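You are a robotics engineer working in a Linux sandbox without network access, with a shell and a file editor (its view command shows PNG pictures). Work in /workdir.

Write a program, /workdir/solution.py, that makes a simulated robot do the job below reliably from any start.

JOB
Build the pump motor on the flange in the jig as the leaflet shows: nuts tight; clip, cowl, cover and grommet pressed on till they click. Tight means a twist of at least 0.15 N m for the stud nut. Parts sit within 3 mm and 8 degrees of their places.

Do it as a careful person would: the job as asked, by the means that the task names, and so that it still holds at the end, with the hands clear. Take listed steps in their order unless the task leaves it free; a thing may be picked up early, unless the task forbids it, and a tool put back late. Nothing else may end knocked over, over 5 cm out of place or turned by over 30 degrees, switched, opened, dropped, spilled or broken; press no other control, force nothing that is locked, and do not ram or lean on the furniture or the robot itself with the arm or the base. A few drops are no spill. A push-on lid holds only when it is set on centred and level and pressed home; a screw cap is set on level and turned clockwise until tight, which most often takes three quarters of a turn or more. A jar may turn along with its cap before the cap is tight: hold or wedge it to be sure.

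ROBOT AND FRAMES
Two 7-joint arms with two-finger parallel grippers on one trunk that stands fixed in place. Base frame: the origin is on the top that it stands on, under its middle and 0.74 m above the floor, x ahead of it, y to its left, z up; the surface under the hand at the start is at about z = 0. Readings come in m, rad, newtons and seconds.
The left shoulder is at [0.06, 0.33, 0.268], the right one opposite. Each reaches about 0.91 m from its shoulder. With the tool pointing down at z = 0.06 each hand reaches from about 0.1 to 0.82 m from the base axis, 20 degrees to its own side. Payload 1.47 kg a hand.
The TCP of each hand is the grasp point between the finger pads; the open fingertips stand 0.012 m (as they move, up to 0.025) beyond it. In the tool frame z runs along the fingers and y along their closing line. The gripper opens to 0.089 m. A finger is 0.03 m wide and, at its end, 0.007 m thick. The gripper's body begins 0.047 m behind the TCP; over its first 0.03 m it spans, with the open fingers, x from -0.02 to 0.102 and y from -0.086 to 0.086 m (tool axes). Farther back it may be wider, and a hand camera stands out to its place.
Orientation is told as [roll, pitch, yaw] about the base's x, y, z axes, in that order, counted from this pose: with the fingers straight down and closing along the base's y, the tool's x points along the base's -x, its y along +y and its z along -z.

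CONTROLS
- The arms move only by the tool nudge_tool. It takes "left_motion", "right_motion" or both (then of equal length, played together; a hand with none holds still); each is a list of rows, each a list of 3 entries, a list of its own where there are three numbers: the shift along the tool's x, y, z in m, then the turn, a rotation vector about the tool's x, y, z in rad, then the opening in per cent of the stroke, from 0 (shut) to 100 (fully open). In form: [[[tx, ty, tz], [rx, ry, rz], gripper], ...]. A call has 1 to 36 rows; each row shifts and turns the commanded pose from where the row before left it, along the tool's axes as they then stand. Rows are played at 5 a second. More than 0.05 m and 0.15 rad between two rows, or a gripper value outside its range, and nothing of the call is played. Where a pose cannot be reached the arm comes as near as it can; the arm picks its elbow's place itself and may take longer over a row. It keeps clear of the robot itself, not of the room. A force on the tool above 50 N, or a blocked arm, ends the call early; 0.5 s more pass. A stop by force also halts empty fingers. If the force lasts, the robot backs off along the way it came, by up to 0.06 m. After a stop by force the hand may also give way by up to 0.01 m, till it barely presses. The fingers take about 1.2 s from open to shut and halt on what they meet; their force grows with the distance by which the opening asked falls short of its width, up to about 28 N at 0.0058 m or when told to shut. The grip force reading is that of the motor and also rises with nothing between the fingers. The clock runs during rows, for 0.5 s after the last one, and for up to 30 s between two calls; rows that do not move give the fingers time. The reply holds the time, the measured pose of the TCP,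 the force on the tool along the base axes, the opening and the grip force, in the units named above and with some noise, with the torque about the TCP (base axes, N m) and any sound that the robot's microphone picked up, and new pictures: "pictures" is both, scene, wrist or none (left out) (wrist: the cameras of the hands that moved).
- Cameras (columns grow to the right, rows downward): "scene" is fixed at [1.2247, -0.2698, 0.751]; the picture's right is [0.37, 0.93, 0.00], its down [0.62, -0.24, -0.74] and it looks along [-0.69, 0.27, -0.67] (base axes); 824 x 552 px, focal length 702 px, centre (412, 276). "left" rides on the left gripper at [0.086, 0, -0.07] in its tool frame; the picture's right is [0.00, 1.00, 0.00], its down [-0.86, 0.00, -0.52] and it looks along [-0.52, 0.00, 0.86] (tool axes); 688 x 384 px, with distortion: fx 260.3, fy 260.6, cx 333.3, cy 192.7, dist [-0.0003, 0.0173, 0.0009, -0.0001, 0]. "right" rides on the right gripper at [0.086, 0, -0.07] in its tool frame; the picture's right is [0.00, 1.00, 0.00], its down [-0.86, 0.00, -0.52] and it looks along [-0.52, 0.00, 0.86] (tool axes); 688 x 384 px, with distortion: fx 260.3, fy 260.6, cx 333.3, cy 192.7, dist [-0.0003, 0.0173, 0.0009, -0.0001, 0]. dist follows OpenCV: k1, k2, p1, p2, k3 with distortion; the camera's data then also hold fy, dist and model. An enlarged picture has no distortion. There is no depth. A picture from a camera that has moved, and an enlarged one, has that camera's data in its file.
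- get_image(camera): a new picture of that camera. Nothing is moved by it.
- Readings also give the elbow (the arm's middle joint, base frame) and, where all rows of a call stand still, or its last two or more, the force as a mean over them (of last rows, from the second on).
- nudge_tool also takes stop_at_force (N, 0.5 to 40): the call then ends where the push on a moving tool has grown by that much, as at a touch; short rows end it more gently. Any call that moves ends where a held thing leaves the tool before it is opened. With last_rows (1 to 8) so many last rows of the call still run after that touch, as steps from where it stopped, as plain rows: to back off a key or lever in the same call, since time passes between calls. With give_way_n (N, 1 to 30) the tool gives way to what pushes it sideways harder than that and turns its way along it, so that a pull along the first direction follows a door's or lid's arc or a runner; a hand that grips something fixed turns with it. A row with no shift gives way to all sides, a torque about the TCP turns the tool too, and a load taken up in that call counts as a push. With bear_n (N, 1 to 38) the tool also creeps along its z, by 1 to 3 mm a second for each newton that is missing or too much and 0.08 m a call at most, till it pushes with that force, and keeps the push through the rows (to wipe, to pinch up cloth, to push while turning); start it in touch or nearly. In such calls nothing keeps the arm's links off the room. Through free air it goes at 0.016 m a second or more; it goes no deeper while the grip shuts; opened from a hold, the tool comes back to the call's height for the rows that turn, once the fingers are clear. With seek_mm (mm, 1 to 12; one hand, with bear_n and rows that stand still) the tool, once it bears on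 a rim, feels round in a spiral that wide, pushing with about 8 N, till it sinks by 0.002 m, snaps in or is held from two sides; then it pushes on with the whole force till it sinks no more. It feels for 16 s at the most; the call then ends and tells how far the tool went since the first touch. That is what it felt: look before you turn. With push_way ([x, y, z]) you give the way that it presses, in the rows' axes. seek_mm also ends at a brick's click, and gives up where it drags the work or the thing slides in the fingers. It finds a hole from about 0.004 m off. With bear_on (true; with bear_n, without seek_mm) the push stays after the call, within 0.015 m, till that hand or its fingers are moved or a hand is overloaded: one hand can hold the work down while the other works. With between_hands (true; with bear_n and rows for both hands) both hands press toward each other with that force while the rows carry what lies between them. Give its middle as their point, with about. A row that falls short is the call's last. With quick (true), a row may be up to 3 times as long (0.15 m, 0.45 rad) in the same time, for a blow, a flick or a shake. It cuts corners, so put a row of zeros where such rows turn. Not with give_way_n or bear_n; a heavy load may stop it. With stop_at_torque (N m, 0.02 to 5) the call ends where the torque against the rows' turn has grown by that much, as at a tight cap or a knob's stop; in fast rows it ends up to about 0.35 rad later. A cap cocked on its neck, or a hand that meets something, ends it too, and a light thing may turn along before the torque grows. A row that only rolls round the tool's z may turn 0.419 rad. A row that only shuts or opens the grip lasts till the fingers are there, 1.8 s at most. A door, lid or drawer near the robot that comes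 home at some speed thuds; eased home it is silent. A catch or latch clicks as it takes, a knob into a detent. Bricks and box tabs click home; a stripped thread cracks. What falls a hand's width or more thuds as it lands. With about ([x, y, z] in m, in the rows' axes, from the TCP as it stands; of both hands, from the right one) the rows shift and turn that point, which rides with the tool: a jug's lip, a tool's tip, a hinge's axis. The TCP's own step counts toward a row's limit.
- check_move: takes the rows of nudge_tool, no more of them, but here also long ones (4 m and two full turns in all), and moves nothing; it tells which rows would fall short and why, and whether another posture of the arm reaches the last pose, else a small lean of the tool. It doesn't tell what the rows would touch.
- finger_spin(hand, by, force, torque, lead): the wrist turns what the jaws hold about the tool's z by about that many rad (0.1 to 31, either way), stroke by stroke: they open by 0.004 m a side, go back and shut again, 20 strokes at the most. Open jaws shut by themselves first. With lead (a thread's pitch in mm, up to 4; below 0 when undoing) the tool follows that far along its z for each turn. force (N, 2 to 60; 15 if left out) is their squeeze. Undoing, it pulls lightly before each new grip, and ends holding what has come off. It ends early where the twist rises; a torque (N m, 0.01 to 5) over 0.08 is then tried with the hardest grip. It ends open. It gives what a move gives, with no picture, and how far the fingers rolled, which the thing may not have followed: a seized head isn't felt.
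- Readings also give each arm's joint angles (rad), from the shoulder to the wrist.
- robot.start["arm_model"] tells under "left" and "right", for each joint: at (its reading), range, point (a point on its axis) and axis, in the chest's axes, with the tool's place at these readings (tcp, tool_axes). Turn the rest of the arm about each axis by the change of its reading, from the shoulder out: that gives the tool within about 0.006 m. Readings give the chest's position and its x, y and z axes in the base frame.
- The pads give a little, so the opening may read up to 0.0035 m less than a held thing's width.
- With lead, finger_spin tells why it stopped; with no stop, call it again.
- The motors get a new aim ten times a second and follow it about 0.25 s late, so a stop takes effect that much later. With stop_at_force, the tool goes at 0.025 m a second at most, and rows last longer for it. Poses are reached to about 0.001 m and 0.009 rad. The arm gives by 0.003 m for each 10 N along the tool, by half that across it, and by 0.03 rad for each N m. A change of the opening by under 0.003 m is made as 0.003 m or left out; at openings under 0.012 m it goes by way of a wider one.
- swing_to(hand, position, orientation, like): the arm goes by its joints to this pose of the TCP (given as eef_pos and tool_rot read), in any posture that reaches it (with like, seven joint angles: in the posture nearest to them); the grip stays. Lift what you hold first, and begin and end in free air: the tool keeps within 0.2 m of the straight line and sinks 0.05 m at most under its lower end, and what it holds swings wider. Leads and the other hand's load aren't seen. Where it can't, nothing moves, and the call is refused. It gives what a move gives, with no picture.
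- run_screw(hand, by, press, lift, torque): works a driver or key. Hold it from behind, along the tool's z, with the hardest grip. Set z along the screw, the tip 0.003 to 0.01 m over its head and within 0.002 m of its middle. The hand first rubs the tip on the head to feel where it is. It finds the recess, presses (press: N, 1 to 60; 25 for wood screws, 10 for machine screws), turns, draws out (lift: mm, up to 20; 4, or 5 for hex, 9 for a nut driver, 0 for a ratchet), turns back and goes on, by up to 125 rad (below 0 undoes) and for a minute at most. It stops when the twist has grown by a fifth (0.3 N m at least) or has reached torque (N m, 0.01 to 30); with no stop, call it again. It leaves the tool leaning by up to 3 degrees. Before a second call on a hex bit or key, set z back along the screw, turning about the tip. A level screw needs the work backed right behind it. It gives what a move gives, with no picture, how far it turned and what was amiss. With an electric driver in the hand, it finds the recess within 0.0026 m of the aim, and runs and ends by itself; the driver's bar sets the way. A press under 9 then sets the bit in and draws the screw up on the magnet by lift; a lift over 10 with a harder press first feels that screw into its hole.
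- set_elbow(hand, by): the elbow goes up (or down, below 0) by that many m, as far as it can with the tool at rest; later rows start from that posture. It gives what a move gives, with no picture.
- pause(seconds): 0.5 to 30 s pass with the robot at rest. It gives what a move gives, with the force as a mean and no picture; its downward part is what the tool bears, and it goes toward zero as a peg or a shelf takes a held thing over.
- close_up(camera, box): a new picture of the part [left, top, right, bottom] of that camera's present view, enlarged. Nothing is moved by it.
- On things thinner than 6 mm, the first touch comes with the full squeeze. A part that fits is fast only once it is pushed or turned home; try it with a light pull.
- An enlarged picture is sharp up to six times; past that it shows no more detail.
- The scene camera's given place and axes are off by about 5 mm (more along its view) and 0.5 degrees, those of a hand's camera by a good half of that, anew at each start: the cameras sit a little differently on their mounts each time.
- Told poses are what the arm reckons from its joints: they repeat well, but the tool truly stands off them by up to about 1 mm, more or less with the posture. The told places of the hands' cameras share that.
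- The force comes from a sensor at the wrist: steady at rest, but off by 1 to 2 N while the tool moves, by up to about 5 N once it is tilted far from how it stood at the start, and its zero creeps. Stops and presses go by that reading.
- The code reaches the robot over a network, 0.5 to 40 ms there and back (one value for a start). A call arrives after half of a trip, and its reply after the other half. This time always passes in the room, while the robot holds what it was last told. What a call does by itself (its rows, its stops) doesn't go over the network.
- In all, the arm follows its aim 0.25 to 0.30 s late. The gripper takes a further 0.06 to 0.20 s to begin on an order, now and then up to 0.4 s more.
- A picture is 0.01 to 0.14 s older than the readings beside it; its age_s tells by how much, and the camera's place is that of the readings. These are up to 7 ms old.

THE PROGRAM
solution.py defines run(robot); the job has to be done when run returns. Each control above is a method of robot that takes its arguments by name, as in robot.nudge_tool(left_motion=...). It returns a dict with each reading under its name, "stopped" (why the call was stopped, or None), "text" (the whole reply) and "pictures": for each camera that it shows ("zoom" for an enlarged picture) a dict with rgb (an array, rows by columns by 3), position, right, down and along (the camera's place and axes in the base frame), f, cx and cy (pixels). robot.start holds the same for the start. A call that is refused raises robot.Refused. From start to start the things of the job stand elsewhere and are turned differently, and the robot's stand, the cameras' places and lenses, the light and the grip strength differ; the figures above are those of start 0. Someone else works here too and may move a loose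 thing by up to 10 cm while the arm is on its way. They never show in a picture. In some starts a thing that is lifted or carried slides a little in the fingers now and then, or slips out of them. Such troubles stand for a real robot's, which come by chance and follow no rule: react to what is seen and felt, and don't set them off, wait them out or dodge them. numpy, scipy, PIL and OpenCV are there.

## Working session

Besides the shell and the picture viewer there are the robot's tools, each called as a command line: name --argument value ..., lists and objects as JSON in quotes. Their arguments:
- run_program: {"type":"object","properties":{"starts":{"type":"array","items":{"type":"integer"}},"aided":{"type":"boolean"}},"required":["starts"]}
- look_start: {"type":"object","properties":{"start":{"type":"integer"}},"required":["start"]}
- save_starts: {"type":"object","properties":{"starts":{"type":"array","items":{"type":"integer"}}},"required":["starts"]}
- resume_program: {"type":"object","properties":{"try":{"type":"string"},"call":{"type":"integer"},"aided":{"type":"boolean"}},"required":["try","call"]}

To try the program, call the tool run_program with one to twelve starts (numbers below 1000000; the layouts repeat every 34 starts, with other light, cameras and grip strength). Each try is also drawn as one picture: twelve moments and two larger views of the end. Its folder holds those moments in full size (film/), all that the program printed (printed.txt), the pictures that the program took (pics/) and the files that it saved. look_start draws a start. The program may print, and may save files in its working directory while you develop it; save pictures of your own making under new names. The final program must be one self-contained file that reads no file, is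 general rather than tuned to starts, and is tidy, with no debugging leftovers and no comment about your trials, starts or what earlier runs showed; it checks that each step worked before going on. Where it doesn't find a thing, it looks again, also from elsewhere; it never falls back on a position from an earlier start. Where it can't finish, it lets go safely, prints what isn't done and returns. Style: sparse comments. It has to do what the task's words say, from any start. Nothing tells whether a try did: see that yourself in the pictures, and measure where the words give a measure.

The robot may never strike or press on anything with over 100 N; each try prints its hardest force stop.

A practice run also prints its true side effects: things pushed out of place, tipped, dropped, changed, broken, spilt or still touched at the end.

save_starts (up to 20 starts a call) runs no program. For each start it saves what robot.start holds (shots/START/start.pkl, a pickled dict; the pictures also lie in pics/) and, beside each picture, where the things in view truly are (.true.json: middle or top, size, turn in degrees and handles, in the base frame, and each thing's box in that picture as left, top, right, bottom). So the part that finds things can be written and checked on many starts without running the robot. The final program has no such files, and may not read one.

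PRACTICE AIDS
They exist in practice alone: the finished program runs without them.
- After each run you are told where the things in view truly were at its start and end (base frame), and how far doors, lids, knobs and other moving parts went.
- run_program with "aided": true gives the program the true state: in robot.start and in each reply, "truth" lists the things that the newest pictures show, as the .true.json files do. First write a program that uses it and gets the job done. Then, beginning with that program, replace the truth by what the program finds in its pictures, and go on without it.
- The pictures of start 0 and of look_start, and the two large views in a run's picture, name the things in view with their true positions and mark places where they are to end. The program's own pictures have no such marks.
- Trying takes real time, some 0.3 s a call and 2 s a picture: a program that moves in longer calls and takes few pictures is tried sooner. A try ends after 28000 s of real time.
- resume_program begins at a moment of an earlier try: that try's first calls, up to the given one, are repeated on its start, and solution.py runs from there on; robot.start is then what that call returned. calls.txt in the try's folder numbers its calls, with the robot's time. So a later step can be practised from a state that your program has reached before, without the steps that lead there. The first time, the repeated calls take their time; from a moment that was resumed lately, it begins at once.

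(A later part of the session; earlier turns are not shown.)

```bash
cd /workdir && ls && wc -l src/*.py && cat src/10_geom.py src/20_shapes.py
```

```text
dev
pics
runs
shots
solution.py
src
start0
   15 src/05_dev.py
  204 src/10_geom.py
  144 src/20_shapes.py
  137 src/30_arm.py
  286 src/40_views.py
   85 src/45_edges.py
  232 src/50_hand.py
  204 src/60_cell.py
  102 src/70_grips.py
  253 src/80_job.py
   25 src/90_run.py
 1687 total
from contextlib import contextmanager
from dataclasses import dataclass
from functools import cached_property, lru_cache

import cv2
import numpy as np
from scipy.spatial.transform import Rotation

MM = 0.001
DOWN = np.diag([-1.0, 1.0, -1.0])
UP = np.array([0.0, 0.0, 1.0])


# ---------------------------------------------------------------- geometry

def turn(vector):
    return cv2.Rodrigues(np.array(vector, float))[0]


def turn_vector(matrix):
    return Rotation.from_matrix(matrix).as_rotvec()


def frame(place=(0, 0, 0), axes=None):
    pose = np.eye(4)
    pose[:3, 3] = place
    if axes is not None:
        pose[:3, :3] = axes
    return pose


def level(x=0.0, y=0.0, z=0.0, yaw=0.0):
    return frame((x, y, z), turn((0, 0, yaw)))


def inverse(pose):
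    return frame(-pose[:3, :3].T @ pose[:3, 3], pose[:3, :3].T)


def carry(pose, points):
    return np.asarray(points) @ pose[:3, :3].T + pose[:3, 3]


def shifted(pose, by):
    return frame(pose[:3, 3] + by, pose[:3, :3])


def stepped(pose, step):
    """The pose shifted along and turned about its own axes."""
    return pose @ frame(step[:3], turn(step[3:]))


def yaw_of(pose):
    return np.arctan2(pose[1, 0] - pose[0, 1], pose[0, 0] + pose[1, 1])


def lean_of(pose):
    return np.arccos(np.clip(pose[2, 2], -1, 1))


def wrap(angle, period=2 * np.pi):
    return (angle + period / 2) % period - period / 2


def norm(vectors):
    return np.linalg.norm(vectors, axis=-1)


def unit(vectors):
    return vectors / np.maximum(norm(vectors), 1e-12)[..., None]


class Shape:
    """Tubes and boxes with the edges that show on them; sizes are given in mm."""

    def __init__(self):
        self.tubes, self.boxes, self.drums = [], [], []
        self.points, self.tangents = np.zeros((0, 3)), np.zeros((0, 3))

    def tube(self, outer, inner, low, high, colour=None, at=(0, 0)):
        self.tubes.append((np.array([*at, outer, inner, low, high]) * MM, colour))
        return self

    def box(self, x, y, z, colour=None):
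        self.boxes.append((np.sort(np.array([x, y, z]).T, axis=0) * MM, colour))
        return self

    def edge(self, points, tangents):
        self.points = np.vstack([self.points, points * MM])
        self.tangents = np.vstack([self.tangents, np.broadcast_to(tangents, points.shape)])
        return self

    def ring(self, radius, z, at=(0, 0), count=48):
        a = (np.arange(count) + 0.5) * 2 * np.pi / count
        points = np.c_[at[0] + radius * np.cos(a), at[1] + radius * np.sin(a), np.full(count, z)]
        return self.edge(points, np.c_[-np.sin(a), np.cos(a), 0 * a])

    def line(self, a, b, count=12):
        a, b = np.array(a, float), np.array(b, float)
        return self.edge(a + np.outer(np.linspace(0.08, 0.92, count), b - a), unit(b - a))

    def rectangle(self, x, y, z, count=12):
        corners = [(x[0], y[0], z), (x[1], y[0], z), (x[1], y[1], z), (x[0], y[1], z)]
        for i in range(4):
            self.line(corners[i - 1], corners[i], count)
        return self

    def drum(self, radius, low, high, at=(0, 0), count=8):
        """A cylinder whose two outlines move with the viewpoint."""
        self.drums.append((np.array(at) * MM, radius * MM, np.linspace(low, high, count + 2)[1:-1] * MM))
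        return self

    @cached_property
    def extent(self):
        corners = [[(x - r, y - r, low), (x + r, y + r, high)] for (x, y, r, _, low, high), _ in self.tubes]
        corners = np.vstack(corners + [box for box, _ in self.boxes])
        return np.array([corners.min(0), corners.max(0)])

    @cached_property
    def radius(self):
        """How far the shape stands out from its own z axis."""
        return max([np.hypot(*tube[:2]) + tube[2] for tube, _ in self.tubes]
                   + [norm(np.abs(box[:, :2]).max(0)) for box, _ in self.boxes])

    @property
    def height(self):
        return self.extent[1, 2]

    @cached_property
    def colours(self):
        return [colour for _, colour in self.tubes + self.boxes]

    def edges(self, eye):
        points, tangents = [self.points], [self.tangents]
        for at, radius, heights in self.drums:
            way = eye[:2] - at
            spread = np.arccos(min(1.0, radius / max(norm(way), 1e-9)))
            for a in np.arctan2(way[1], way[0]) + np.array([spread, -spread]):
                foot = at + radius * np.array([np.cos(a), np.sin(a)])
                points.append(np.c_[np.tile(foot, (len(heights), 1)), heights])
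                tangents.append(np.tile(UP, (len(heights), 1)))
        return np.vstack(points), np.vstack(tangents)

    def cast(self, eye, ways, slack=0.0):
        """For rays eye + t * way: t of the first hit on each solid, made smaller by slack."""
        ways = np.where(np.abs(ways) < 1e-12, 1e-12, ways)
        hits = []
        for (x, y, outer, inner, low, high), _ in self.tubes:
            ends = (np.array([[low + slack], [high - slack]]) - eye[2]) / ways[:, 2]
            off = eye[:2] - (x, y)
            square = (ways[:, :2] ** 2).sum(1)
            middle = -(ways[:, :2] @ off) / square
            miss = off @ off - middle ** 2 * square
            half = np.sqrt(np.maximum((outer - slack) ** 2 - miss, 0) / square)
            near, far = np.maximum(ends.min(0), middle - half), np.minimum(ends.max(0), middle + half)
            if inner:
                half = np.sqrt(np.maximum((inner + slack) ** 2 - miss, 0) / square)
                near = np.where(np.abs(near - middle) < half, middle + half, near)
            hits.append(np.where((near < far) & (far > 0), near, np.inf))
        for corners, _ in self.boxes:
            a, b = (corners[0] + slack - eye) / ways, (corners[1] - slack - eye) / ways
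            near, far = np.minimum(a, b).max(1), np.maximum(a, b).min(1)
            hits.append(np.where((near < far) & (far > 0), near, np.inf))
        return np.array(hits).reshape(-1, len(ways))

    def hides(self, pose, eye, points, slack):
        back = inverse(pose)
        eye = carry(back, eye)
        return (self.cast(eye, carry(back, points) - eye, slack) < 1).any(0)

    def distance(self, points):
        """Distance of points, in the shape's own frame, from its solids."""
        best = np.full(points.shape[:-1], np.inf)
        for (x, y, outer, inner, low, high), _ in self.tubes:
            r = np.hypot(points[..., 0] - x, points[..., 1] - y)
            across = np.maximum(r - outer, inner - r) if inner else r - outer
            along = np.maximum(low - points[..., 2], points[..., 2] - high)
            gap = np.hypot(np.maximum(across, 0), np.maximum(along, 0)) + np.minimum(np.maximum(across, along), 0)
            best = np.minimum(best, gap)
        for corners, _ in self.boxes:
            out = np.maximum(corners[0] - points, points - corners[1])
            best = np.minimum(best, norm(np.maximum(out, 0)) + np.minimum(out.max(-1), 0))
        return best


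class Thing:
    def __init__(self, name, pose, shape=None):
        self.name, self.pose, self.shape = name, pose, shape or SHAPES[name]

    @property
    def place(self):
        return self.pose[:3, 3]

    @property
    def middle(self):
        return carry(self.pose, self.shape.extent.mean(0))

    @property
    def size(self):
        """The radius of a ball round the middle that holds the thing."""
        return min(norm(np.ptp(self.shape.extent, axis=0)) / 2, np.hypot(self.shape.radius, np.ptp(self.shape.extent[:, 2]) / 2))

    def distance(self, points):
        return self.shape.distance(carry(inverse(self.pose), points))
# ---------------------------------------------------------------- the things, each on its own foot

FLANGE = 42
STUDS = ((46, 0), (-46, 0), (0, 46))
BOX_Y = -54.8


def ring_shape(outer, mouth, low, high, colour):
    shape = Shape().tube(outer, mouth - 0.8, low, high, colour).drum(outer, low, high)
    return shape.ring(outer, high).ring(mouth, high, count=32).ring(outer, low)


def jig_shape():
    shape = Shape().box((-75, 75), (-75, 75), (0, 6), "plate").rectangle((-75, 75), (-75, 75), 0)
    shape.box((-55, 55), (-55, 55), (34, FLANGE), "steel").rectangle((-55, 55), (-55, 55), FLANGE - 0.2, 24)
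    shape.tube(26.5, 23.4, FLANGE, 46, "steel").tube(16.9, 13.4, FLANGE, 46, "steel")
    for a in (-1, 1):
        for b in (-1, 1):
            shape.box((a * 34, a * 63), (b * 34, b * 63), (6, 41), "beige")
            shape.line((a * 63.1, b * 35, 40.8), (a * 63.1, b * 62, 40.8), 6)
            shape.line((a * 35, b * 63.1, 40.8), (a * 62, b * 63.1, 40.8), 6)
    for at in STUDS:
        shape.tube(3, 0, FLANGE, 123.4, None, at).drum(2.8, 50, 104, at, 12).ring(2, 123.4, at, 12)
    return shape


def bearing_shape():
    shape = Shape().tube(13, 10.7, 0, 8, "steel").tube(10.7, 7.25, 0, 8, "orange").tube(7.25, 5, 0, 8, "steel")
    shape.tube(12, 6, 0, 7.5).drum(13, 0.7, 7.3)
    return shape.ring(10.71, 8).ring(7.26, 8).ring(12.5, 8).ring(5.83, 8, count=32).ring(13, 0.4, count=32)


def stator_shape():
    shape = Shape().tube(30, 26.1, 0, 60, "teal").ring(30.05, 60, count=80).ring(26.14, 60, count=80)
    shape.tube(31, 26.1, 3, 56, "teal").ring(30.05, 0).tube(26.1, 17, 10, 48, "black")
    shape.tube(23.7, 20.8, 48, 53.8, "copper").ring(20.84, 53.8).ring(23.7, 53.8)
    shape.box((-11, 11), (-42, -29), (4, 38), "teal").box((-22.5, 22.5), (-68, -41.6), (0, 20), "teal")
    for x in ((-22.5, -20), (1, 4), (20, 22.5)):
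        shape.box(x, (-68, -41.6), (0, 48), "teal")
    for y in ((-68, -65.4), (-44.2, -41.6)):
        shape.box((-22.5, 22.5), y, (0, 48), "teal")
    shape.rectangle((-22.5, 22.5), (-68, -41.6), 48).rectangle((-22.5, 22.5), (-68, -41.6), 0, 8)
    shape.rectangle((-20, 1), (-65.4, -44.2), 48, 8).rectangle((4, 20), (-65.4, -44.2), 48, 8)
    for a in (-1, 1):
        at = (a * 46, 0)
        shape.tube(9, 3.6, 24, 34, "teal", at).box((a * 29, a * 41), (-7, 7), (24, 34), "teal")
        shape.ring(9, 33.9, at, 24).ring(9, 24.1, at, 16).ring(4.67, 33.9, at, 24)
    return shape


def rotor_shape():
    shape = Shape().tube(4.8, 0, 0, 132, "steel").tube(16, 0, 42, 76, "ribbed").tube(14.8, 0, 76, 78.2, "steel")
    shape.tube(7, 0, 37, 81, "steel").drum(4.78, 2, 36).drum(4.78, 84, 130, count=14).drum(16.2, 42, 76, count=12)
    return shape.ring(16, 42).ring(15, 78.2).ring(7, 81, count=24).ring(3.8, 132, count=24).ring(4.8, 131, count=24)


def shield_shape():
    shape = Shape().tube(26, 5.7, 0, 20, "steel").tube(27.2, 5.7, 6, 18, "steel").tube(30, 5.7, 6, 12, "steel")
    shape.ring(30.05, 12, count=64).ring(26.03, 20, count=80).ring(5.68, 20, count=32).ring(27.25, 18)
    shape.box((29, 41), (-7, 7), (6, 12), "steel").box((-41, -29), (-7, 7), (6, 12), "steel")
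    shape.box((-7, 7), (29, 41), (6, 12), "steel")
    for at in STUDS:
        shape.tube(9, 3.6, 6, 12, "steel", at).ring(9.03, 12, at, 32).ring(4.6, 12, at, 24).ring(9.03, 6.2, at, 16)
    return shape


def fan_shape():
    shape = Shape().tube(24.5, 5, 0, 2, "white").tube(9, 5, 0, 12, "white").tube(24, 5, 0, 11, "white")
    return shape.ring(9.05, 12, count=64).ring(6.1, 12).ring(24.5, 2, count=80).ring(24.5, 0)


def cowl_shape():
    shape = Shape().tube(30, 0, 0, 43, "black").tube(28, 0, 0, 46, "black").drum(30, 0, 43, count=16)
    return shape.ring(30, 0, count=80).ring(30, 43, count=64).ring(28, 46, count=80)


def capacitor_shape():
    shape = Shape().tube(10, 0, 0, 37, "white").tube(10.25, 0, 25.8, 31.9, "blue").tube(8.5, 0, 0, 37.4, "black")
    shape.drum(10.1, 2, 36).ring(8.57, 37.3).ring(10.2, 36.9).ring(10.1, 1)
    return shape.ring(10.25, 25.8).ring(10.25, 31.9)


def connector_shape():
    shape = Shape().box((-7, 7), (-10, 10), (0, 35), "green")
    shape.rectangle((-6.8, 6.8), (-9.7, 9.7), 34.7).rectangle((-6.8, 6.8), (-9.7, 9.7), 1.1)
    for a in (-1, 1):
        shape.tube(2.7, 0, 35, 37.6, "steel", (0, a * 4.8)).ring(2.7, 37.6, (0, a * 4.8), 12)
        shape.line((a * 6.7, -9.7, 1), (a * 6.7, -9.7, 35), 8).line((a * 6.7, 9.7, 1), (a * 6.7, 9.7, 35), 8)
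    return shape


def cover_shape():
    shape = Shape().box((-25.6, 25.6), (-16.5, 16.5), (0, 19), "black").tube(8.4, 4.9, 19, 25, "black")
    shape.rectangle((-25.4, 25.4), (-16.2, 16.2), 18.9, 20).rectangle((-25.6, 25.6), (-16.6, 16.6), 0, 20)
    for a in (-1, 1):
        shape.line((a * 25.6, -16.5, 0), (a * 25.6, -16.5, 19), 5).line((a * 25.6, 16.5, 0), (a * 25.6, 16.5, 19), 5)
    return shape.ring(8.4, 24.8, count=32).ring(5.7, 24.8, count=32)


def cap_shape(radius, low, shoulder, crown, high, colour):
    shape = Shape().tube(radius, 0, low, shoulder, colour).tube(crown, 0, low, high, colour)
    return shape.drum(radius, low, shoulder).ring(radius, shoulder).ring(crown, high).ring(radius, low)


def holder_shape(plate, thick, radius, bore, high):
    x, y = (-plate[0] / 2, plate[0] / 2), (-plate[1] / 2, plate[1] / 2)
    shape = Shape().box(x, y, (0, thick), "beige").tube(radius, bore, 0, high, "beige")
    return shape.rectangle(x, y, thick).ring(radius, high).ring(bore, high, count=24)


SHAPES = {
    "jig": jig_shape(),
    "stator": stator_shape(),
    "cowl": cowl_shape(),
    "shield": shield_shape(),
    "rotor": rotor_shape(),
    "stand": holder_shape((48, 48), 7, 14, 5.4, 34),
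    "fan": fan_shape(),
    "cover": cover_shape(),
    "socket": holder_shape((44, 32), 2, 9, 4.5, 8.2),
    "capacitor": capacitor_shape(),
    "connector": connector_shape(),
    "bearing": bearing_shape(),
    "nut": ring_shape(11.1, 4.13, 3.8, 14, "brass").tube(7, 3.3, 0, 4),
    "clip": cap_shape(9, 0, 11, 8.1, 12, "red"),
    "seal": ring_shape(10, 5.85, 0, 8, "black"),
    "spacer": ring_shape(9, 5.9, 0, 8, "brass"),
    "grommet": cap_shape(9, 5, 13, 6.1, 16.2, "grey").tube(4.7, 0, 0, 6),
}
COUNTS = dict.fromkeys(SHAPES, 1) | {"bearing": 2, "nut": 3}
PERIODS = {"jig": np.pi / 2, "stator": 2 * np.pi, "shield": 2 * np.pi,
           "stand": np.pi / 2, "socket": np.pi, "cover": np.pi, "connector": np.pi}


def mast():
    foot = Shape().tube(52, 0, 0, 95).box((-122, 79), (-30, 30), (95, 125)).tube(42, 0, 95, 135, at=(-82, 0))
    return [Thing("mast", frame(), foot),
            Thing("mast", frame((-0.004, 0, 0.1), turn((0, -0.255, 0))), Shape().tube(26, 0, 0, 900))]


def leaflet(pose):
    sheet, foot = Shape().box((-222, 222), (-2, 8), (0, 305)), Shape().box((-222, 222), (0, 190), (0, 4))
    return [Thing("leaflet", pose @ frame(axes=turn((-0.51, 0, 0))), sheet),
            Thing("leaflet", pose, foot.box((-200, 200), (100, 190), (0, 160)))]
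```

```bash
cd /workdir && cat src/50_hand.py src/70_grips.py
```

```text
# ---------------------------------------------------------------- moving a hand

STROKE = 0.0888


class Trouble(Exception):
    """A step did not work."""


class Lost(Trouble):
    """The part is no longer in the hand."""


def gap(balls, things):
    """For each set of balls, its least distance from the things, up to 0.05 m."""
    least = np.full(len(balls), 0.05)
    for thing in things:
        near = norm(balls[..., :3] - thing.middle) - balls[..., 3] < thing.size + 0.05
        if near.any():
            np.minimum.at(least, np.nonzero(near)[0], thing.distance(balls[near][:, :3]) - balls[near][:, 3])
    return least


def apart(balls, others):
    return (norm(balls[..., :, None, :3] - others[..., None, :, :3]) - balls[..., :, None, 3] - others[..., None, :, 3]).min((-1, -2))


def placed(balls, poses):
    centres = balls[:, :3] @ poses[:, :3, :3].transpose(0, 2, 1) + poses[:, None, :3, 3]
    return np.concatenate([centres, np.broadcast_to(balls[:, 3:], (*centres.shape[:2], 1))], -1)


def hull_balls(thing):
    """A few balls that hold a thing, in its own frame."""
    radius, height = thing.shape.radius, thing.shape.height
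    if radius < 0.02:
        return grid((0,), (0,), np.linspace(0.3 * radius, height, int(height / radius) + 2), (radius,))
    around = np.arange(12) * np.pi / 6
    ring = np.c_[np.cos(around), np.sin(around)] * (radius - 0.006)
    return np.array([(*xy, z, 0.008) for xy in [*ring, *ring[::2] / 2] for z in (0.006, height - 0.006)])


def line(start, goal, step=0.04):
    swing = turn_vector(start[:3, :3].T @ goal[:3, :3])
    way = goal[:3, 3] - start[:3, 3]
    count = int(np.ceil(max(norm(way) / step, norm(swing) / 0.14, 1)))
    return [frame(start[:3, 3] + way * share, start[:3, :3] @ turn(swing * share)) for share in np.arange(1, count + 1) / count]


class Hand:
    def __init__(self, cell, side):
        self.cell, self.robot, self.side = cell, cell.robot, side
        self.arm = Arm(self.robot.start, side)
        picture = self.robot.start["pictures"][side]
        self.mount, self.camera = Mount(picture), inverse(self.pose) @ picture_pose(picture)
        self.aim, self.asked = self.pose, STROKE
        self.held = self.hold = self.width = self.supposed = None
        self.calibrated = False

    def reading(self, name):
        return np.array(self.cell.readings[f"{self.side}_{name}"])

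    @property
    def pose(self):
        return frame(self.reading("eef_pos"), Rotation.from_euler("xyz", self.reading("tool_rot")).as_matrix() @ DOWN)

    @property
    def joints(self):
        return self.reading("joint angles")

    @property
    def opening(self):
        return float(self.reading("opening"))

    @property
    def other(self):
        return next(hand for hand in self.cell.hands if hand is not self)

    def balls(self):
        joints = self.joints if self.supposed is None else self.supposed
        return np.vstack([self.arm.bulk(joints)[0], placed(rough_balls(self.opening), self.arm.poses(joints))[0]])

    def heed(self, reply):
        self.cell.readings = reply
        log(self, reply)  # DEV
        self.cell.heard += reply["text"].lower().count("click")
        if self.held:
            if self.opening < self.width - 0.004 or "left the tool" in (reply["stopped"] or ""):
                part, self.held, self.aim = self.held, None, self.pose
                raise Lost(f"the {part.name} slipped out of the {self.side} hand")
            self.held.pose = self.pose @ self.hold
        return reply["stopped"]

    def play(self, poses, opening=None, **options):
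        """Goes through the poses; tells why it stopped, if it did."""
        self.asked = self.asked if opening is None else float(np.clip(opening, 0, STROKE))
        for first in range(0, len(poses), 36):
            rows = []
            for pose in poses[first:first + 36]:
                step, self.aim = inverse(self.aim) @ pose, pose
                rows.append([step[:3, 3].tolist(), turn_vector(step[:3, :3]).tolist(), 100 * self.asked / STROKE])
            stopped = self.heed(self.robot.nudge_tool(**{f"{self.side}_motion": rows}, **options))
            if stopped:
                self.aim = self.pose
                return stopped
        return None

    def move(self, pose, step=0.04, opening=None, **options):
        """A straight move from free air, counted from where the hand truly is."""
        if norm(self.aim[:3, 3] - self.pose[:3, 3]) > 0.0006:
            self.aim = self.pose
        return self.play(line(self.aim, pose, step), opening, **options)

    def rise(self, by, step=0.03, opening=None):
        return self.play(line(self.aim, shifted(self.aim, by * UP), step), opening)

    def grip(self, opening):
        self.play([self.aim], opening)

    def touch(self, pose, force, step=0.002):
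        """Moves towards the pose till it meets something; tells whether it did."""
        return bool(self.play(line(self.aim, pose, step), stop_at_force=force))

    def press(self, force, floor):
        """Pushes straight down ever harder, till it bears the force or has sunk to the floor."""
        give, rest = self.arm.give(self.joints), self.rest
        for _ in range(16):
            push = self.reading("ft_force") - rest
            if push[2] > force - 1.5 or self.pose[2, 3] < floor:
                break
            way = give @ (push - min(max(push[2], 0) + 7, force) * UP)
            way[2] = max(way[2], floor - self.pose[2, 3] - 0.004)
            self.play([shifted(self.aim, way)])
        lowest = self.pose[2, 3]
        self.play(line(self.aim, frame(self.pose[:3, 3], self.aim[:3, :3]), 0.008))
        return lowest

    def look(self, point=None, radius=None):
        return self.cell.look(self, point, radius)

    def gaps(self, joints, opening=None, fingers=True):
        """For each posture, how near the arm, the gripper and its load come to things, the robot and the bench."""
        arm, links = self.arm.bulk(joints), self.arm.links
        tool = rough_balls(max(self.opening, self.asked) if opening is None else opening)
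        if not fingers:
            tool = tool[tool[:, 2] < -0.075]
        elif self.held:
            tool = np.vstack([tool, placed(hull_balls(self.held), self.hold[None])[0]])
        tool = placed(tool, self.arm.poses(joints))
        moving = np.concatenate([arm[:, links > 2], tool], 1)
        things = [thing for thing in self.cell.everything() if thing is not self.held]
        return np.c_[gap(tool, things), gap(arm[:, links > 2], things), gap(arm[:, links == 2], things) + 0.015,
                     apart(moving, self.other.balls()), apart(tool, arm[:, links < 3]),
                     (moving[..., 2] - moving[..., 3]).min(1) + 0.01]

    def room(self, joints, opening=None, fingers=True):
        behind = ~self.cell.before_wall(self.arm.poses(joints)[:, :3, 3])
        return self.gaps(joints, opening, fingers).min(1) - behind

    def passable(self, start, goal, ends):
        """Whether the straight way between two postures is free; near the ends it may be as tight as they are."""
        path = np.linspace(start, goal, int(np.abs(goal - start).max() / 0.025) + 3)
        slopes = np.array([0.06, 0.02, 0.02, 0.03, 0.03, 0.06])
        needed = np.min([gaps - 0.003 + np.outer(np.abs(path - end)[:, :6].max(1), slopes) for end, gaps in ends], 0)
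        return all((self.gaps(path[::every]) > np.minimum(needed[::every], 0.022)).all() for every in (8, 1))

    def raised(self, joints, by):
        for inward in (0, 0.4, 0.9):
            pose = self.arm.poses(joints)[0]
            way = UP - inward * unit((pose[:3, 3] - self.arm.shoulder) * (1, 1, 0))
            found, good = self.arm.solve(shifted(pose, by * way)[None], joints)
            if good[0] and np.abs(found[0] - joints).max() < 1.2:
                return found[0]
        return joints

    def route(self, goal):
        """Postures by which the goal is reached without touching anything."""
        start = self.joints
        ends = [(end, self.gaps(end)[0]) for end in (start, goal)]
        if self.passable(start, goal, ends):
            return [goal]
        leaving, arriving = ([end] + [over for over in (self.raised(end, by) for by in (0.05, 0.11, 0.18, 0.27))
                                      if over is not end and self.passable(end, over, ends)] for end in (start, goal))
        for i, j in sorted(np.ndindex(len(leaving), len(arriving)), key=sum)[1:]:
            if self.passable(leaving[i], arriving[j], ends):
                return [leaving[i]][:i] + [arriving[j]][:j] + [goal]
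        chance = np.random.default_rng(0)
        for attempt in range(400):
            first, last = leaving[chance.integers(len(leaving))], arriving[chance.integers(len(arriving))]
            via = first + (last - first) * chance.random(7) + chance.normal(0, 0.2 + attempt / 800, 7) * (1, 1, 1, 1, 0.4, 0.6, 1)
            via[1] -= 0.5 * chance.random()
            upright = not self.held or self.arm.poses(via)[0, 2, 2] < -0.6
            if upright and self.arm.slack(via) > 0.1 and self.passable(first, via, ends) and self.passable(via, last, ends):
                return [step for step in (first, via, last) if step is not start and step is not goal] + [goal]
        raise Trouble(f"the {self.side} arm finds no free way")

    def swing(self, goal, splits=3):
        start = self.joints
        path = self.arm.poses(np.linspace(start, goal, 9))[:, :3, 3]
        bow = norm(path - np.linspace(path[0], path[-1], 9)).max()
        if bow < 0.12 or not splits:
            pose = self.arm.poses(goal)[0]
            angles = Rotation.from_matrix(pose[:3, :3] @ DOWN).as_euler("xyz")
            try:
                self.aim = pose  # DEV
                stopped = self.heed(self.robot.swing_to(hand=self.side, position=pose[:3, 3].tolist(),
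                                                        orientation=angles.tolist(), like=goal.tolist()))
            except self.robot.Refused as refusal:
                self.aim = self.pose; _n[0] += 1; say("refused", refusal)  # DEV
                if not splits:
                    raise Trouble(f"the {self.side} arm cannot swing there: {refusal}")
            else:
                self.aim = self.pose if stopped else pose
                if stopped:
                    raise Trouble(f"the {self.side} arm was stopped: {stopped}")
                return
        self.swing((start + goal) / 2, splits - 1)
        self.swing(goal, splits - 1)

    def travel(self, goal):
        for joints in self.route(goal):
            self.swing(joints)

    def postures(self, poses):
        """For each pose a posture with a level elbow, or else with a swivelled one, and whether there is any."""
        poses = np.array(poses)
        joints, good = self.arm.solve(poses, self.arm.guess(poses, 0.0))
        for swivel in (0.5, -0.5):
            again = ~good & (np.abs(joints[:, 6]) > 2.9)
            if again.any():
                joints[again], good[again] = self.arm.solve(poses[again], self.arm.guess(poses[again], swivel))
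        return joints, good
# ---------------------------------------------------------------- choosing grips

ALL_ROUND = np.arange(24) * np.pi / 12
ACROSS_X, ACROSS_Y = np.array([0.5, 1.5]) * np.pi, np.array([0, 1]) * np.pi
RELEASE = 0.0045


@dataclass
class Grip:
    """The part's width there, the fingertips' height over its foot and their place along its y, in mm."""
    width: float
    tip: float
    sides: tuple = tuple(ALL_ROUND)
    y: float = 0
    merit: float = 0


GRIPS = {
    "bearing": [Grip(26, 3)],
    "stator": [Grip(45, 14, [np.pi / 2], -52, 6), Grip(45, 16, [-np.pi / 2], -50), Grip(62, 16, np.radians([50, 130, -50, -130]))],
    "rotor": [Grip(9.6, 104)],
    "spacer": [Grip(18, 2)],
    "shield": [Grip(54.4, 12.8)],
    "nut": [Grip(22.2, 9)],
    "seal": [Grip(20, 2)],
    "fan": [Grip(48.5, 1.8)],
    "clip": [Grip(18, 3)],
    "cowl": [Grip(60, 20)],
    "capacitor": [Grip(20.5, 24)],
    "connector": [Grip(14, 22, ACROSS_X), Grip(20, 20, ACROSS_Y)],
    "cover": [Grip(51.2, 5, ACROSS_X), Grip(33, 5, ACROSS_Y)],
    "grommet": [Grip(18, 6.5)],
}


def hold_pose(width, tip, yaw, tilt):
    """The tool's pose in a part's frame, with the pads' lowest point at the height tip."""
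    axes = tool_pose((0, 0, 0), yaw, tilt)[:3, :3]
    corner, touch = (axes @ (-0.011 * share, 0, fingertip(width) - 0.005) for share in (1, min(tilt / 0.45, 1)))
    return frame((-touch[0], -touch[1], tip + 0.005 - corner[2]), axes)


def clearance(poses, opening, things, rise=0.0):
    """How near the gripper comes to the things at each pose and on the way up from it."""
    lifts = np.linspace(0, rise, int(np.ceil(rise / 0.02)) + 1)
    poses = np.array([shifted(pose, lift * UP) for pose in poses for lift in lifts])
    return gap(placed(gripper_balls(opening), poses), things).reshape(-1, len(lifts)).min(1)


def in_sight(hand, poses, point, things):
    eyes = (np.array(poses) @ hand.camera)[:, :3, 3]
    sight = eyes[:, None] + (point - eyes)[:, None] * np.linspace(0.3, 0.95, 16)[:, None]
    return gap(np.concatenate([sight, 0 * sight[..., :1]], -1), things) > 0.003


@dataclass
class Reach:
    """A way for a hand to get at a part, or to put one down."""
    hand: Hand
    hold: np.ndarray
    width: float
    opening: float
    pose: np.ndarray
    rise: float
    joints: np.ndarray
    merit: float


def approaches(hand, poses, opening, rises):
    """For each pose the least rise over it from which the arm can come down, the posture there and its ease."""
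    poses = np.array(poses)
    low, good = hand.postures(poses)
    good &= hand.room(low, opening, fingers=False) > 0.004
    chosen, joints = np.full(len(poses), np.nan), low.copy()
    for rise in rises:
        open_ = np.nonzero(good & np.isnan(chosen))[0]
        if len(open_):
            high, reached = hand.arm.solve(np.array([shifted(pose, rise * UP) for pose in poses[open_]]), low[open_])
            fine = reached & (np.abs(high - low[open_]).max(1) < 1) & (hand.room(high, opening) > 0.008)
            chosen[open_[fine]], joints[open_[fine]] = rise, high[fine]
    return chosen, joints, np.minimum(np.minimum(hand.arm.slack(low), hand.arm.slack(joints)), 0.4)


def pick_options(cell, hand, part, tilt):
    others = [thing for thing in cell.everything() if thing is not part]
    options = []
    for grip in GRIPS[part.name]:
        width, tip = grip.width * MM, grip.tip * MM
        holds = [level(y=grip.y * MM) @ hold_pose(width, tip, side, tilt) for side in grip.sides]
        poses = np.array([part.pose @ hold for hold in holds])
        fits = clearance(poses, width + 0.001, [part]) > -0.0002
        for spare in (0.012, 0.006):
            least = part.shape.height - tip + 0.024
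            rises, joints, ease = approaches(hand, poses, width + spare, least + np.array([0, 0.02, 0.045, 0.08, 0.12]))
            for i in np.nonzero(fits & np.isfinite(rises))[0]:
                free = clearance(poses[[i]], width + spare, others, rises[i])[0]
                if free > 0.002 and clearance(poses[[i]], width + spare, [part], rises[i])[0] > 0.0015:
                    seen = in_sight(hand, [shifted(poses[i], rises[i] * UP)], part.middle, others)[0]
                    merit = min(free, 0.012) / 0.006 + 2 * ease[i] + 3 * seen - 8 * (rises[i] - least) + 100 * spare + grip.merit
                    options.append(Reach(hand, holds[i], width, width + spare, poses[i], rises[i], joints[i], merit))
                    fits[i] = False
    return options
```

```bash
cd /workdir && cat src/80_job.py src/90_run.py src/05_dev.py
```

```text
# ---------------------------------------------------------------- the job

@dataclass
class Step:
    """Heights are those of the part's foot over the bench, in mm."""
    name: str
    seat: float
    entry: float
    on: str = "jig"
    at: tuple = (0, 0)
    finish: str = ""
    drop: int = 0
    span: float = 0
    push: float = 15
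    slack: float = 4


STEPS = [
    Step("bearing", 42, 46, drop=3),
    Step("stator", 42, 99.5, span=55, push=0),
    Step("rotor", 13, 102, "stator"),
    Step("bearing", 94, 145, "rotor", drop=7, span=12.5),
    Step("spacer", 102, 145, "rotor", drop=2, span=12.5),
    Step("shield", 96, 145, "rotor", span=20),
    *[Step("nut", 108, 123.5, at=at, finish="screw", push=0, slack=15.2) for at in STUDS],
    Step("seal", 116, 145, "rotor", drop=1, span=12.5),
    Step("fan", 124, 145, "rotor", drop=1, span=12.5),
    Step("clip", 136, 145, "rotor", finish="click", slack=8),
    Step("cowl", 108, 148, "shield", finish="click", slack=10),
    Step("connector", 62, 90, "stator", (12, BOX_Y), drop=14, slack=20),
    Step("capacitor", 62, 90, "stator", (-9.5, BOX_Y), drop=14, slack=20),
    Step("cover", 80, 92, "stator", (0, BOX_Y), "click", slack=9),
    Step("grommet", 100, 110, "cover", (0, BOX_Y), "click", slack=10),
]


def turns_of(name):
    """The turns about its own axis that leave a part as it was."""
    return np.arange(0, 6.28, PERIODS[name]) if name in PERIODS else ALL_ROUND


class Builder:
    def __init__(self, cell):
        self.cell = cell

    def seat(self, step, height=None):
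        return self.cell.jig.pose @ level(*np.array([*step.at, step.seat if height is None else height]) * MM)

    def mate(self, step):
        return next(thing for thing in [*self.cell.built, self.cell.jig] if thing.name == step.on)

    def place_options(self, hand, step, hold, width):
        """Ways to bring a part, held so, down onto its seat."""
        cell = self.cell
        things, opening = [thing for thing in cell.everything() if thing is not hand.held], width + RELEASE
        holds = [level(yaw=yaw) @ hold for yaw in turns_of(step.name)]
        top = max(thing.place[2] + thing.shape.height for thing in [cell.jig, *cell.built])
        least = max(step.entry * MM + 0.012, top + 0.012 if step.name != "stator" else 0.14) - step.seat * MM
        poses = [self.seat(step) @ each for each in holds]
        rises, joints, ease = approaches(hand, poses, opening, least + np.array([0, 0.015, 0.03]))
        options = []
        for i in np.nonzero(np.isfinite(rises))[0]:
            lifted = [shifted(poses[i], drop * MM * UP) for drop in range(step.drop + 1)]
            frees = clearance(lifted, opening, things)
            drop = np.argmax(frees > 0.0006)
            if frees[drop] > 0.0006:
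                free = clearance([shifted(lifted[drop], 0.004 * UP)], opening, things, rises[i] - 0.004)[0]
                target = self.seat(step, min(step.entry, step.seat + 50))[:3, 3]
                seen = in_sight(hand, [shifted(poses[i], (step.entry - step.seat + 12) * MM * UP)], target + 0.006 * UP, things)[0]
                merit = min(free, 0.006) / 0.002 + 4 * ease[i] + 2 * seen - 0.4 * drop
                if free > 0.0006:
                    options.append(Reach(hand, holds[i], width, opening, lifted[drop], rises[i] - drop * MM, joints[i], merit))
        return options

    def plan(self, step, part):
        """The best way to take the part that also lets the same hand put it in."""
        best, best_merit = None, -np.inf
        for hand in self.cell.hands:
            with self.cell.other_parked(hand, part.place):
                places = {}
                for option in pick_options(self.cell, hand, part, 0.0) if hand.calibrated else []:
                    key = option.width, round(option.hold[2, 3], 4), round(wrap(yaw_of(option.hold @ frame(axes=DOWN)) + 0.01, PERIODS.get(part.name, np.pi / 12)), 2)
                    if key not in places:
                        places[key] = max((each.merit for each in self.place_options(hand, step, option.hold, option.width)), default=-np.inf)
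                    merit = option.merit + places[key] + 1.5 * (hand is self.cell.active) - 0.1 * np.abs(option.joints - hand.joints).max()
                    if merit > best_merit:
                        best, best_merit = option, merit
        return best

    def take(self, reach, part):
        cell, hand = self.cell, reach.hand
        cell.activate(hand, part.place)
        hand.grip(reach.opening)
        hand.travel(reach.joints)
        if cell.confirm(hand, part, 0.006) < SURE:
            raise Trouble("not there")
        pose = part.pose @ reach.hold
        above = shifted(pose, (part.shape.height + 0.008 - (pose[2, 3] - fingertip(reach.width))) * UP)
        hand.move(above)
        if hand.move(pose, stop_at_force=10):
            raise Trouble("blocked")
        hand.grip(0)
        if not -0.004 < hand.opening - reach.width < 0.002:
            raise Trouble("not gripped")
        hand.held, hand.hold, hand.width = part, inverse(hand.pose) @ part.pose, hand.opening
        say("hold", hand.hold[:3, 3] / MM, "planned", inverse(reach.hold)[:3, 3] / MM)  # DEV
        self.regard(hand, "gripped", freedom(1, 0.1, 0.01, 2))
        hand.rise(0.012, 0.003)
        hand.rise(0.01)
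        self.regard(hand, "lifted", freedom(1, 1, 1.5, 1))
        hand.rise(reach.rise - 0.01 + pose[2, 3] - fingertip(reach.width), 0.015)

    def regard(self, hand, tag, leeway):
        """Measures how the part sits in the hand."""
        part = hand.held
        view = self.cell.look_at(hand, part, 0.008)
        before = part.pose
        trials = [Thing(part.name, shifted(part.pose, -slide * MM * UP)) for slide in ((0, 3, 6, 9, 12) if tag != "gripped" else (0,))]
        scores = [fit(trial, [view], leeway, 0.003, self.cell.standing()) for trial in trials]
        best = int(np.argmax(np.array(scores) - 0.01 * np.arange(len(scores))))
        part.pose = trials[best].pose
        hand.hold = inverse(hand.pose) @ part.pose
        note(tag, view, part, scores[best], self.cell.standing())  # DEV
        say("  " + tag, part.name, np.round(scores, 2), (part.place - before[:3, 3]) @ hand.pose[:3, :3] / MM, np.degrees(turn_vector(part.pose[:3, :3] @ before[:3, :3].T) @ hand.pose[:3, :3]))  # DEV
        if scores[best] < 0.35:
            raise Trouble("hold unknown")

    def sight(self, hand, step):
        """Measures the work and the held part from the posture in which they are to meet."""
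        cell, part, mate = self.cell, hand.held, self.mate(step)
        things = [*cell.standing(), part]
        view = hand.look(cell.jig.place + 0.06 * UP, 0.075)
        before = cell.jig.pose
        support = fit(cell.jig, [view], freedom(1, 0.7, 0.01, 0.3), 0.002, things)
        note("jig", view, cell.jig, support, things)  # DEV
        say("  jig", support, (cell.jig.place - before[:3, 3]) / MM, np.degrees(yaw_of(cell.jig.pose) - yaw_of(before)))  # DEV
        for thing in cell.built:
            thing.pose = cell.jig.pose @ inverse(before) @ thing.pose
        if mate is not cell.jig:
            if mate.name == "rotor":
                view = hand.look(carry(mate.pose, (0, 0, 0.125)), 0.02)
            support = fit(mate, [view], freedom(0.4, 0.2, 1 if mate.name == "rotor" else 0.05, 0.8), 0.003, things)
            note("mate", view, mate, support, things)  # DEV
            say("  mate", mate.name, support, carry(inverse(cell.jig.pose) @ mate.pose, [(0, 0, 0), (0, 0, mate.shape.height)]).ravel() / MM, np.degrees(yaw_of(inverse(cell.jig.pose) @ mate.pose)))  # DEV
        self.regard(hand, "held", freedom(1, 1, 1, 1))

    def height(self, part):
        return carry(inverse(self.cell.jig.pose), part.place)[2] / MM

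    def lower(self, hand, step, spin, release):
        """Feels for the way in and eases the part down; tells whether it is in."""
        part, mate = hand.held, self.mate(step)
        mouth = carry(mate.pose, (*np.array(step.at) * MM * (mate.name != "cover"), mate.shape.height))
        off = (mouth - self.seat(step)[:3, 3]) * (1, 1, 0)
        inside, misses, twist = max(step.entry - 2.5, release + 1), 0, 0.0

        def tool(height):
            share = np.clip((height - 50) / (step.entry - 50), 0, 1) if mate.name == "rotor" else 1
            return shifted(self.seat(step, height), off * share + probe) @ level(yaw=twist) @ spin @ inverse(hand.hold)

        probe = np.zeros(3)
        hand.move(tool(step.entry + 3), 0.01)
        hand.rest = hand.reading("ft_force")
        for attempt in range(10):
            if hand.touch(tool(release), 6) and step.push and self.height(part) > release + 0.7:
                hand.press(step.push if self.height(part) < inside or step.finish == "click" else 9, tool(release + 0.7)[2, 3])
            height = self.height(part)
            say("  lowered", carry(inverse(self.cell.jig.pose), part.place) / MM)  # DEV
            if height < max(step.seat + step.slack, release + 1):
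                return True
            if height < inside:
                twist = 0 if part.name in PERIODS else 0.15 * (-1) ** attempt
                probe = probe + hand.arm.give(hand.joints) @ (hand.reading("ft_force") - hand.rest) * (1, 1, 0)
                hand.play(line(hand.aim, tool(height + 2), 0.002))
            else:
                misses += 1
                hand.rise(0.003)
                probe = 0.0018 * np.array([np.cos(2.4 * misses), np.sin(2.4 * misses), 0])
                hand.move(tool(step.entry + 3), 0.01)
        return height < inside

    def insert(self, hand, step):
        cell, part = self.cell, hand.held
        reach = max(self.place_options(hand, step, inverse(hand.hold), hand.width), key=lambda each: each.merit)
        spin = frame(axes=(reach.hold @ hand.hold)[:3, :3])
        release = carry(inverse(cell.jig.pose), carry(reach.pose, hand.hold[:3, 3]))[2] / MM
        say("insert", step.name, "release", release, "camera", np.degrees(heading((inverse(cell.jig.pose) @ reach.pose)[:2, 0])), "merit", reach.merit)  # DEV
        hand.travel(reach.joints)
        hand.move(self.seat(step, step.entry + 22) @ spin @ inverse(hand.hold), 0.02)
        self.sight(hand, step)
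        if not self.lower(hand, step, spin, release):
            raise Trouble("it does not go in")
        cell.look_at(hand, part, 0.02)  # DEV
        if step.finish == "screw":
            hand.held = None
            for _ in range(3):
                hand.heed(self.robot.finger_spin(hand=hand.side, by=25, force=15, torque=0.22, lead=1.5))
                hand.aim, hand.asked = hand.pose, hand.opening
                if "tight" in cell.readings["text"] or "twist" in cell.readings["text"]:
                    break
        hand.held = None
        hand.grip(reach.opening)
        hand.rise(0.006 + part.place[2] + part.shape.height - hand.pose[2, 3] + fingertip(0), 0.012)
        cell.loose.remove(part)
        cell.built.append(part)
        if step.finish != "screw":
            self.press(hand, step, part)
        hand.rise(0.025, 0.012)
        hand.grip(max(reach.opening, 0.04))
        part.pose = self.seat(step) @ spin
        view = cell.look_at(hand, part)
        support = fit(part, [view], freedom(0.3, 4, 0.3, 1), 0.008, cell.standing())
        note("seated", view, part, support, cell.standing())  # DEV
        say("SEATED", step.name, support, carry(inverse(cell.jig.pose), part.place) / MM, step.seat, loud=True)  # DEV
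        hand.rise(max(0.005, 0.20 - hand.pose[2, 3]))

    def press(self, hand, step, part):
        opening = step.span * MM
        hand.grip(opening)
        tip = fingertip(opening) + part.shape.height
        pose = frame(part.place + tip * UP, hand.aim[:3, :3])
        if step.name == "stator":
            pose = frame(pose[:3, 3], pose[:3, :3] @ turn((0, 0, 0.6)))
        hand.move(shifted(pose, 0.003 * UP))
        hand.rest = hand.reading("ft_force")
        floor = self.seat(step)[2, 3] + tip - 0.012
        hand.touch(shifted(pose, (floor - pose[2, 3]) * UP), 4)
        first = hand.pose[2, 3]
        low = hand.press(40 if step.finish else 25, floor)
        say("  pressed", step.name, (np.array([first, low]) - tip - self.cell.jig.place[2]) / MM, self.cell.heard, loud=True)  # DEV

    @property
    def robot(self):
        return self.cell.robot

    def do(self, step):
        for attempt in range(3):
            parts = [part for part in self.cell.loose if part.name == step.name]
            part, reach = next((part, reach) for part in parts if (reach := self.plan(step, part)))
            say("take", step.name, reach.hand.side, reach.merit, reach.rise)  # DEV
            try:
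                self.take(reach, part)
                self.insert(reach.hand, step)
                return
            except Trouble as trouble:
                say("TROUBLE", trouble, loud=True)  # DEV
                if reach.hand.held:
                    raise
                reach.hand.grip(0.05)
                reach.hand.rise(max(0.01, 0.22 - reach.hand.pose[2, 3]))
                self.cell.loose.remove(part)
                self.cell.survey([step.name])
        raise Trouble("gave up")
def save_state(cell, index):  # DEV
    _pickle.dump(dict(index=index, n=_n[0], jig=cell.jig.pose, furniture=(cell.furniture[1].pose, cell.furniture[2].pose), loose=[(t.name, t.pose) for t in cell.loose], built=[(t.name, t.pose) for t in cell.built], scene=vars(cell.scene), hands=[(vars(h.mount), h.camera, h.asked, h.aim) for h in cell.hands], active=cell.active.side, start={k: v for k, v in cell.robot.start.items()}), open("state%02d.pkl" % index, "wb")); say("STATE", index, "call", _n[0])  # DEV
def load_state(robot):  # DEV
    d = _pickle.load(open("/workdir/dev/resume.pkl", "rb")); now = robot.start; robot.start = d["start"]; cell = Cell(robot); cell.readings = now; _n[0] = 0  # DEV
    cell.jig = Thing("jig", d["jig"]); cell.furniture = [*leaflet(d["furniture"][0]), Thing("wall", d["furniture"][1], Shape().box((-1500, 1500), (-8, 45), (0, 520)))]; cell.unseen = []  # DEV
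    cell.loose, cell.built = ([Thing(*t) for t in d[k]] for k in ("loose", "built")); vars(cell.scene).update(d["scene"]); _n[0] = d["n"]  # DEV
    for h, (m, h.camera, h.asked, h.aim) in zip(cell.hands, d["hands"]): vars(h.mount).update(m); h.calibrated = True; cell.active = h if h.side == d["active"] else cell.active  # DEV
    return cell, d["index"]  # DEV
def run(robot):
    first = 0
    if robot.start["time_s"] > 0:
        cell, first = load_state(robot)
    else:
        cell = Cell(robot)
        views = cell.first_look()
        hands = sorted(cell.hands, key=lambda hand: -norm(hand.arm.shoulder - cell.jig.place))
        for hand in hands:
            views += cell.calibrate(hand)
            cell.map_furniture(views)
        say("survey", cell.survey(), cell.missing(), loud=True)
        cell.unseen = []
    builder = Builder(cell)
    for index, step in list(enumerate(STEPS))[first:]:
        save_state(cell, index)
        builder.do(step)
import time as _time, pickle as _pickle, os as _os, sys as _sys  # DEV
_t0 = _time.time(); _n = [0]; _fits = []; _pics = []; _out = [None]  # DEV
def say(*a, loud=False):  # DEV
    if _out[0] is None: _out[0] = open("log.txt", "w")  # DEV
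    with np.printoptions(suppress=True, linewidth=200):  # DEV
        for f in [_out[0]] + [_sys.stdout] * loud: print("[%d %.0fs]" % (_n[0], _time.time() - _t0), *[np.round(x, 2) if isinstance(x, (float, np.ndarray, np.floating)) else x for x in a], flush=True, file=f)  # DEV
def log(hand, r):  # DEV
    _n[0] += 1  # DEV
    extra = [l for l in r["text"].split("\n") if not any(l.startswith(k) for k in ("time_s", "left_", "right_", "chest", "hardest", "stops so")) and "joints allow" not in l]  # DEV
    say("    ", hand.side[0], "t %.1f" % r["time_s"], "p", hand.pose[:3, 3] / MM, "err", (hand.pose[:3, 3] - hand.aim[:3, 3]) / MM, "F", hand.reading("ft_force"), "w %.1f/%.0fN" % (hand.opening / MM, hand.reading("finger_force")), "T", hand.reading("wrist_torque"), "q", hand.joints[[2, 6]], *extra)  # DEV
def keep(cell, view, hand):  # DEV
    _n[0] += 1; _pics.append(_n[0]); _pickle.dump(_pics, open("pics.pkl", "wb")); view.number = _n[0]; view.side = hand.side if hand else "scene"; view.tool = (hand.pose, hand.opening) if hand else None  # DEV
def note(tag, view, thing, support, screens=()):  # DEV
    _fits.append(dict(tag=tag, number=view.number, told=view.told, bench=view.mount.bench, tool=view.tool, side=view.side, camera=view.pose, name=thing.name, pose=thing.pose, support=support, screens=[(s.name, s.pose, s.shape.tubes, s.shape.boxes) for s in [*screens, *view.screens] if s is not thing and view.may_hide(s, thing)]))  # DEV
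    _pickle.dump(_fits, open("fits.pkl", "wb"))  # DEV
```

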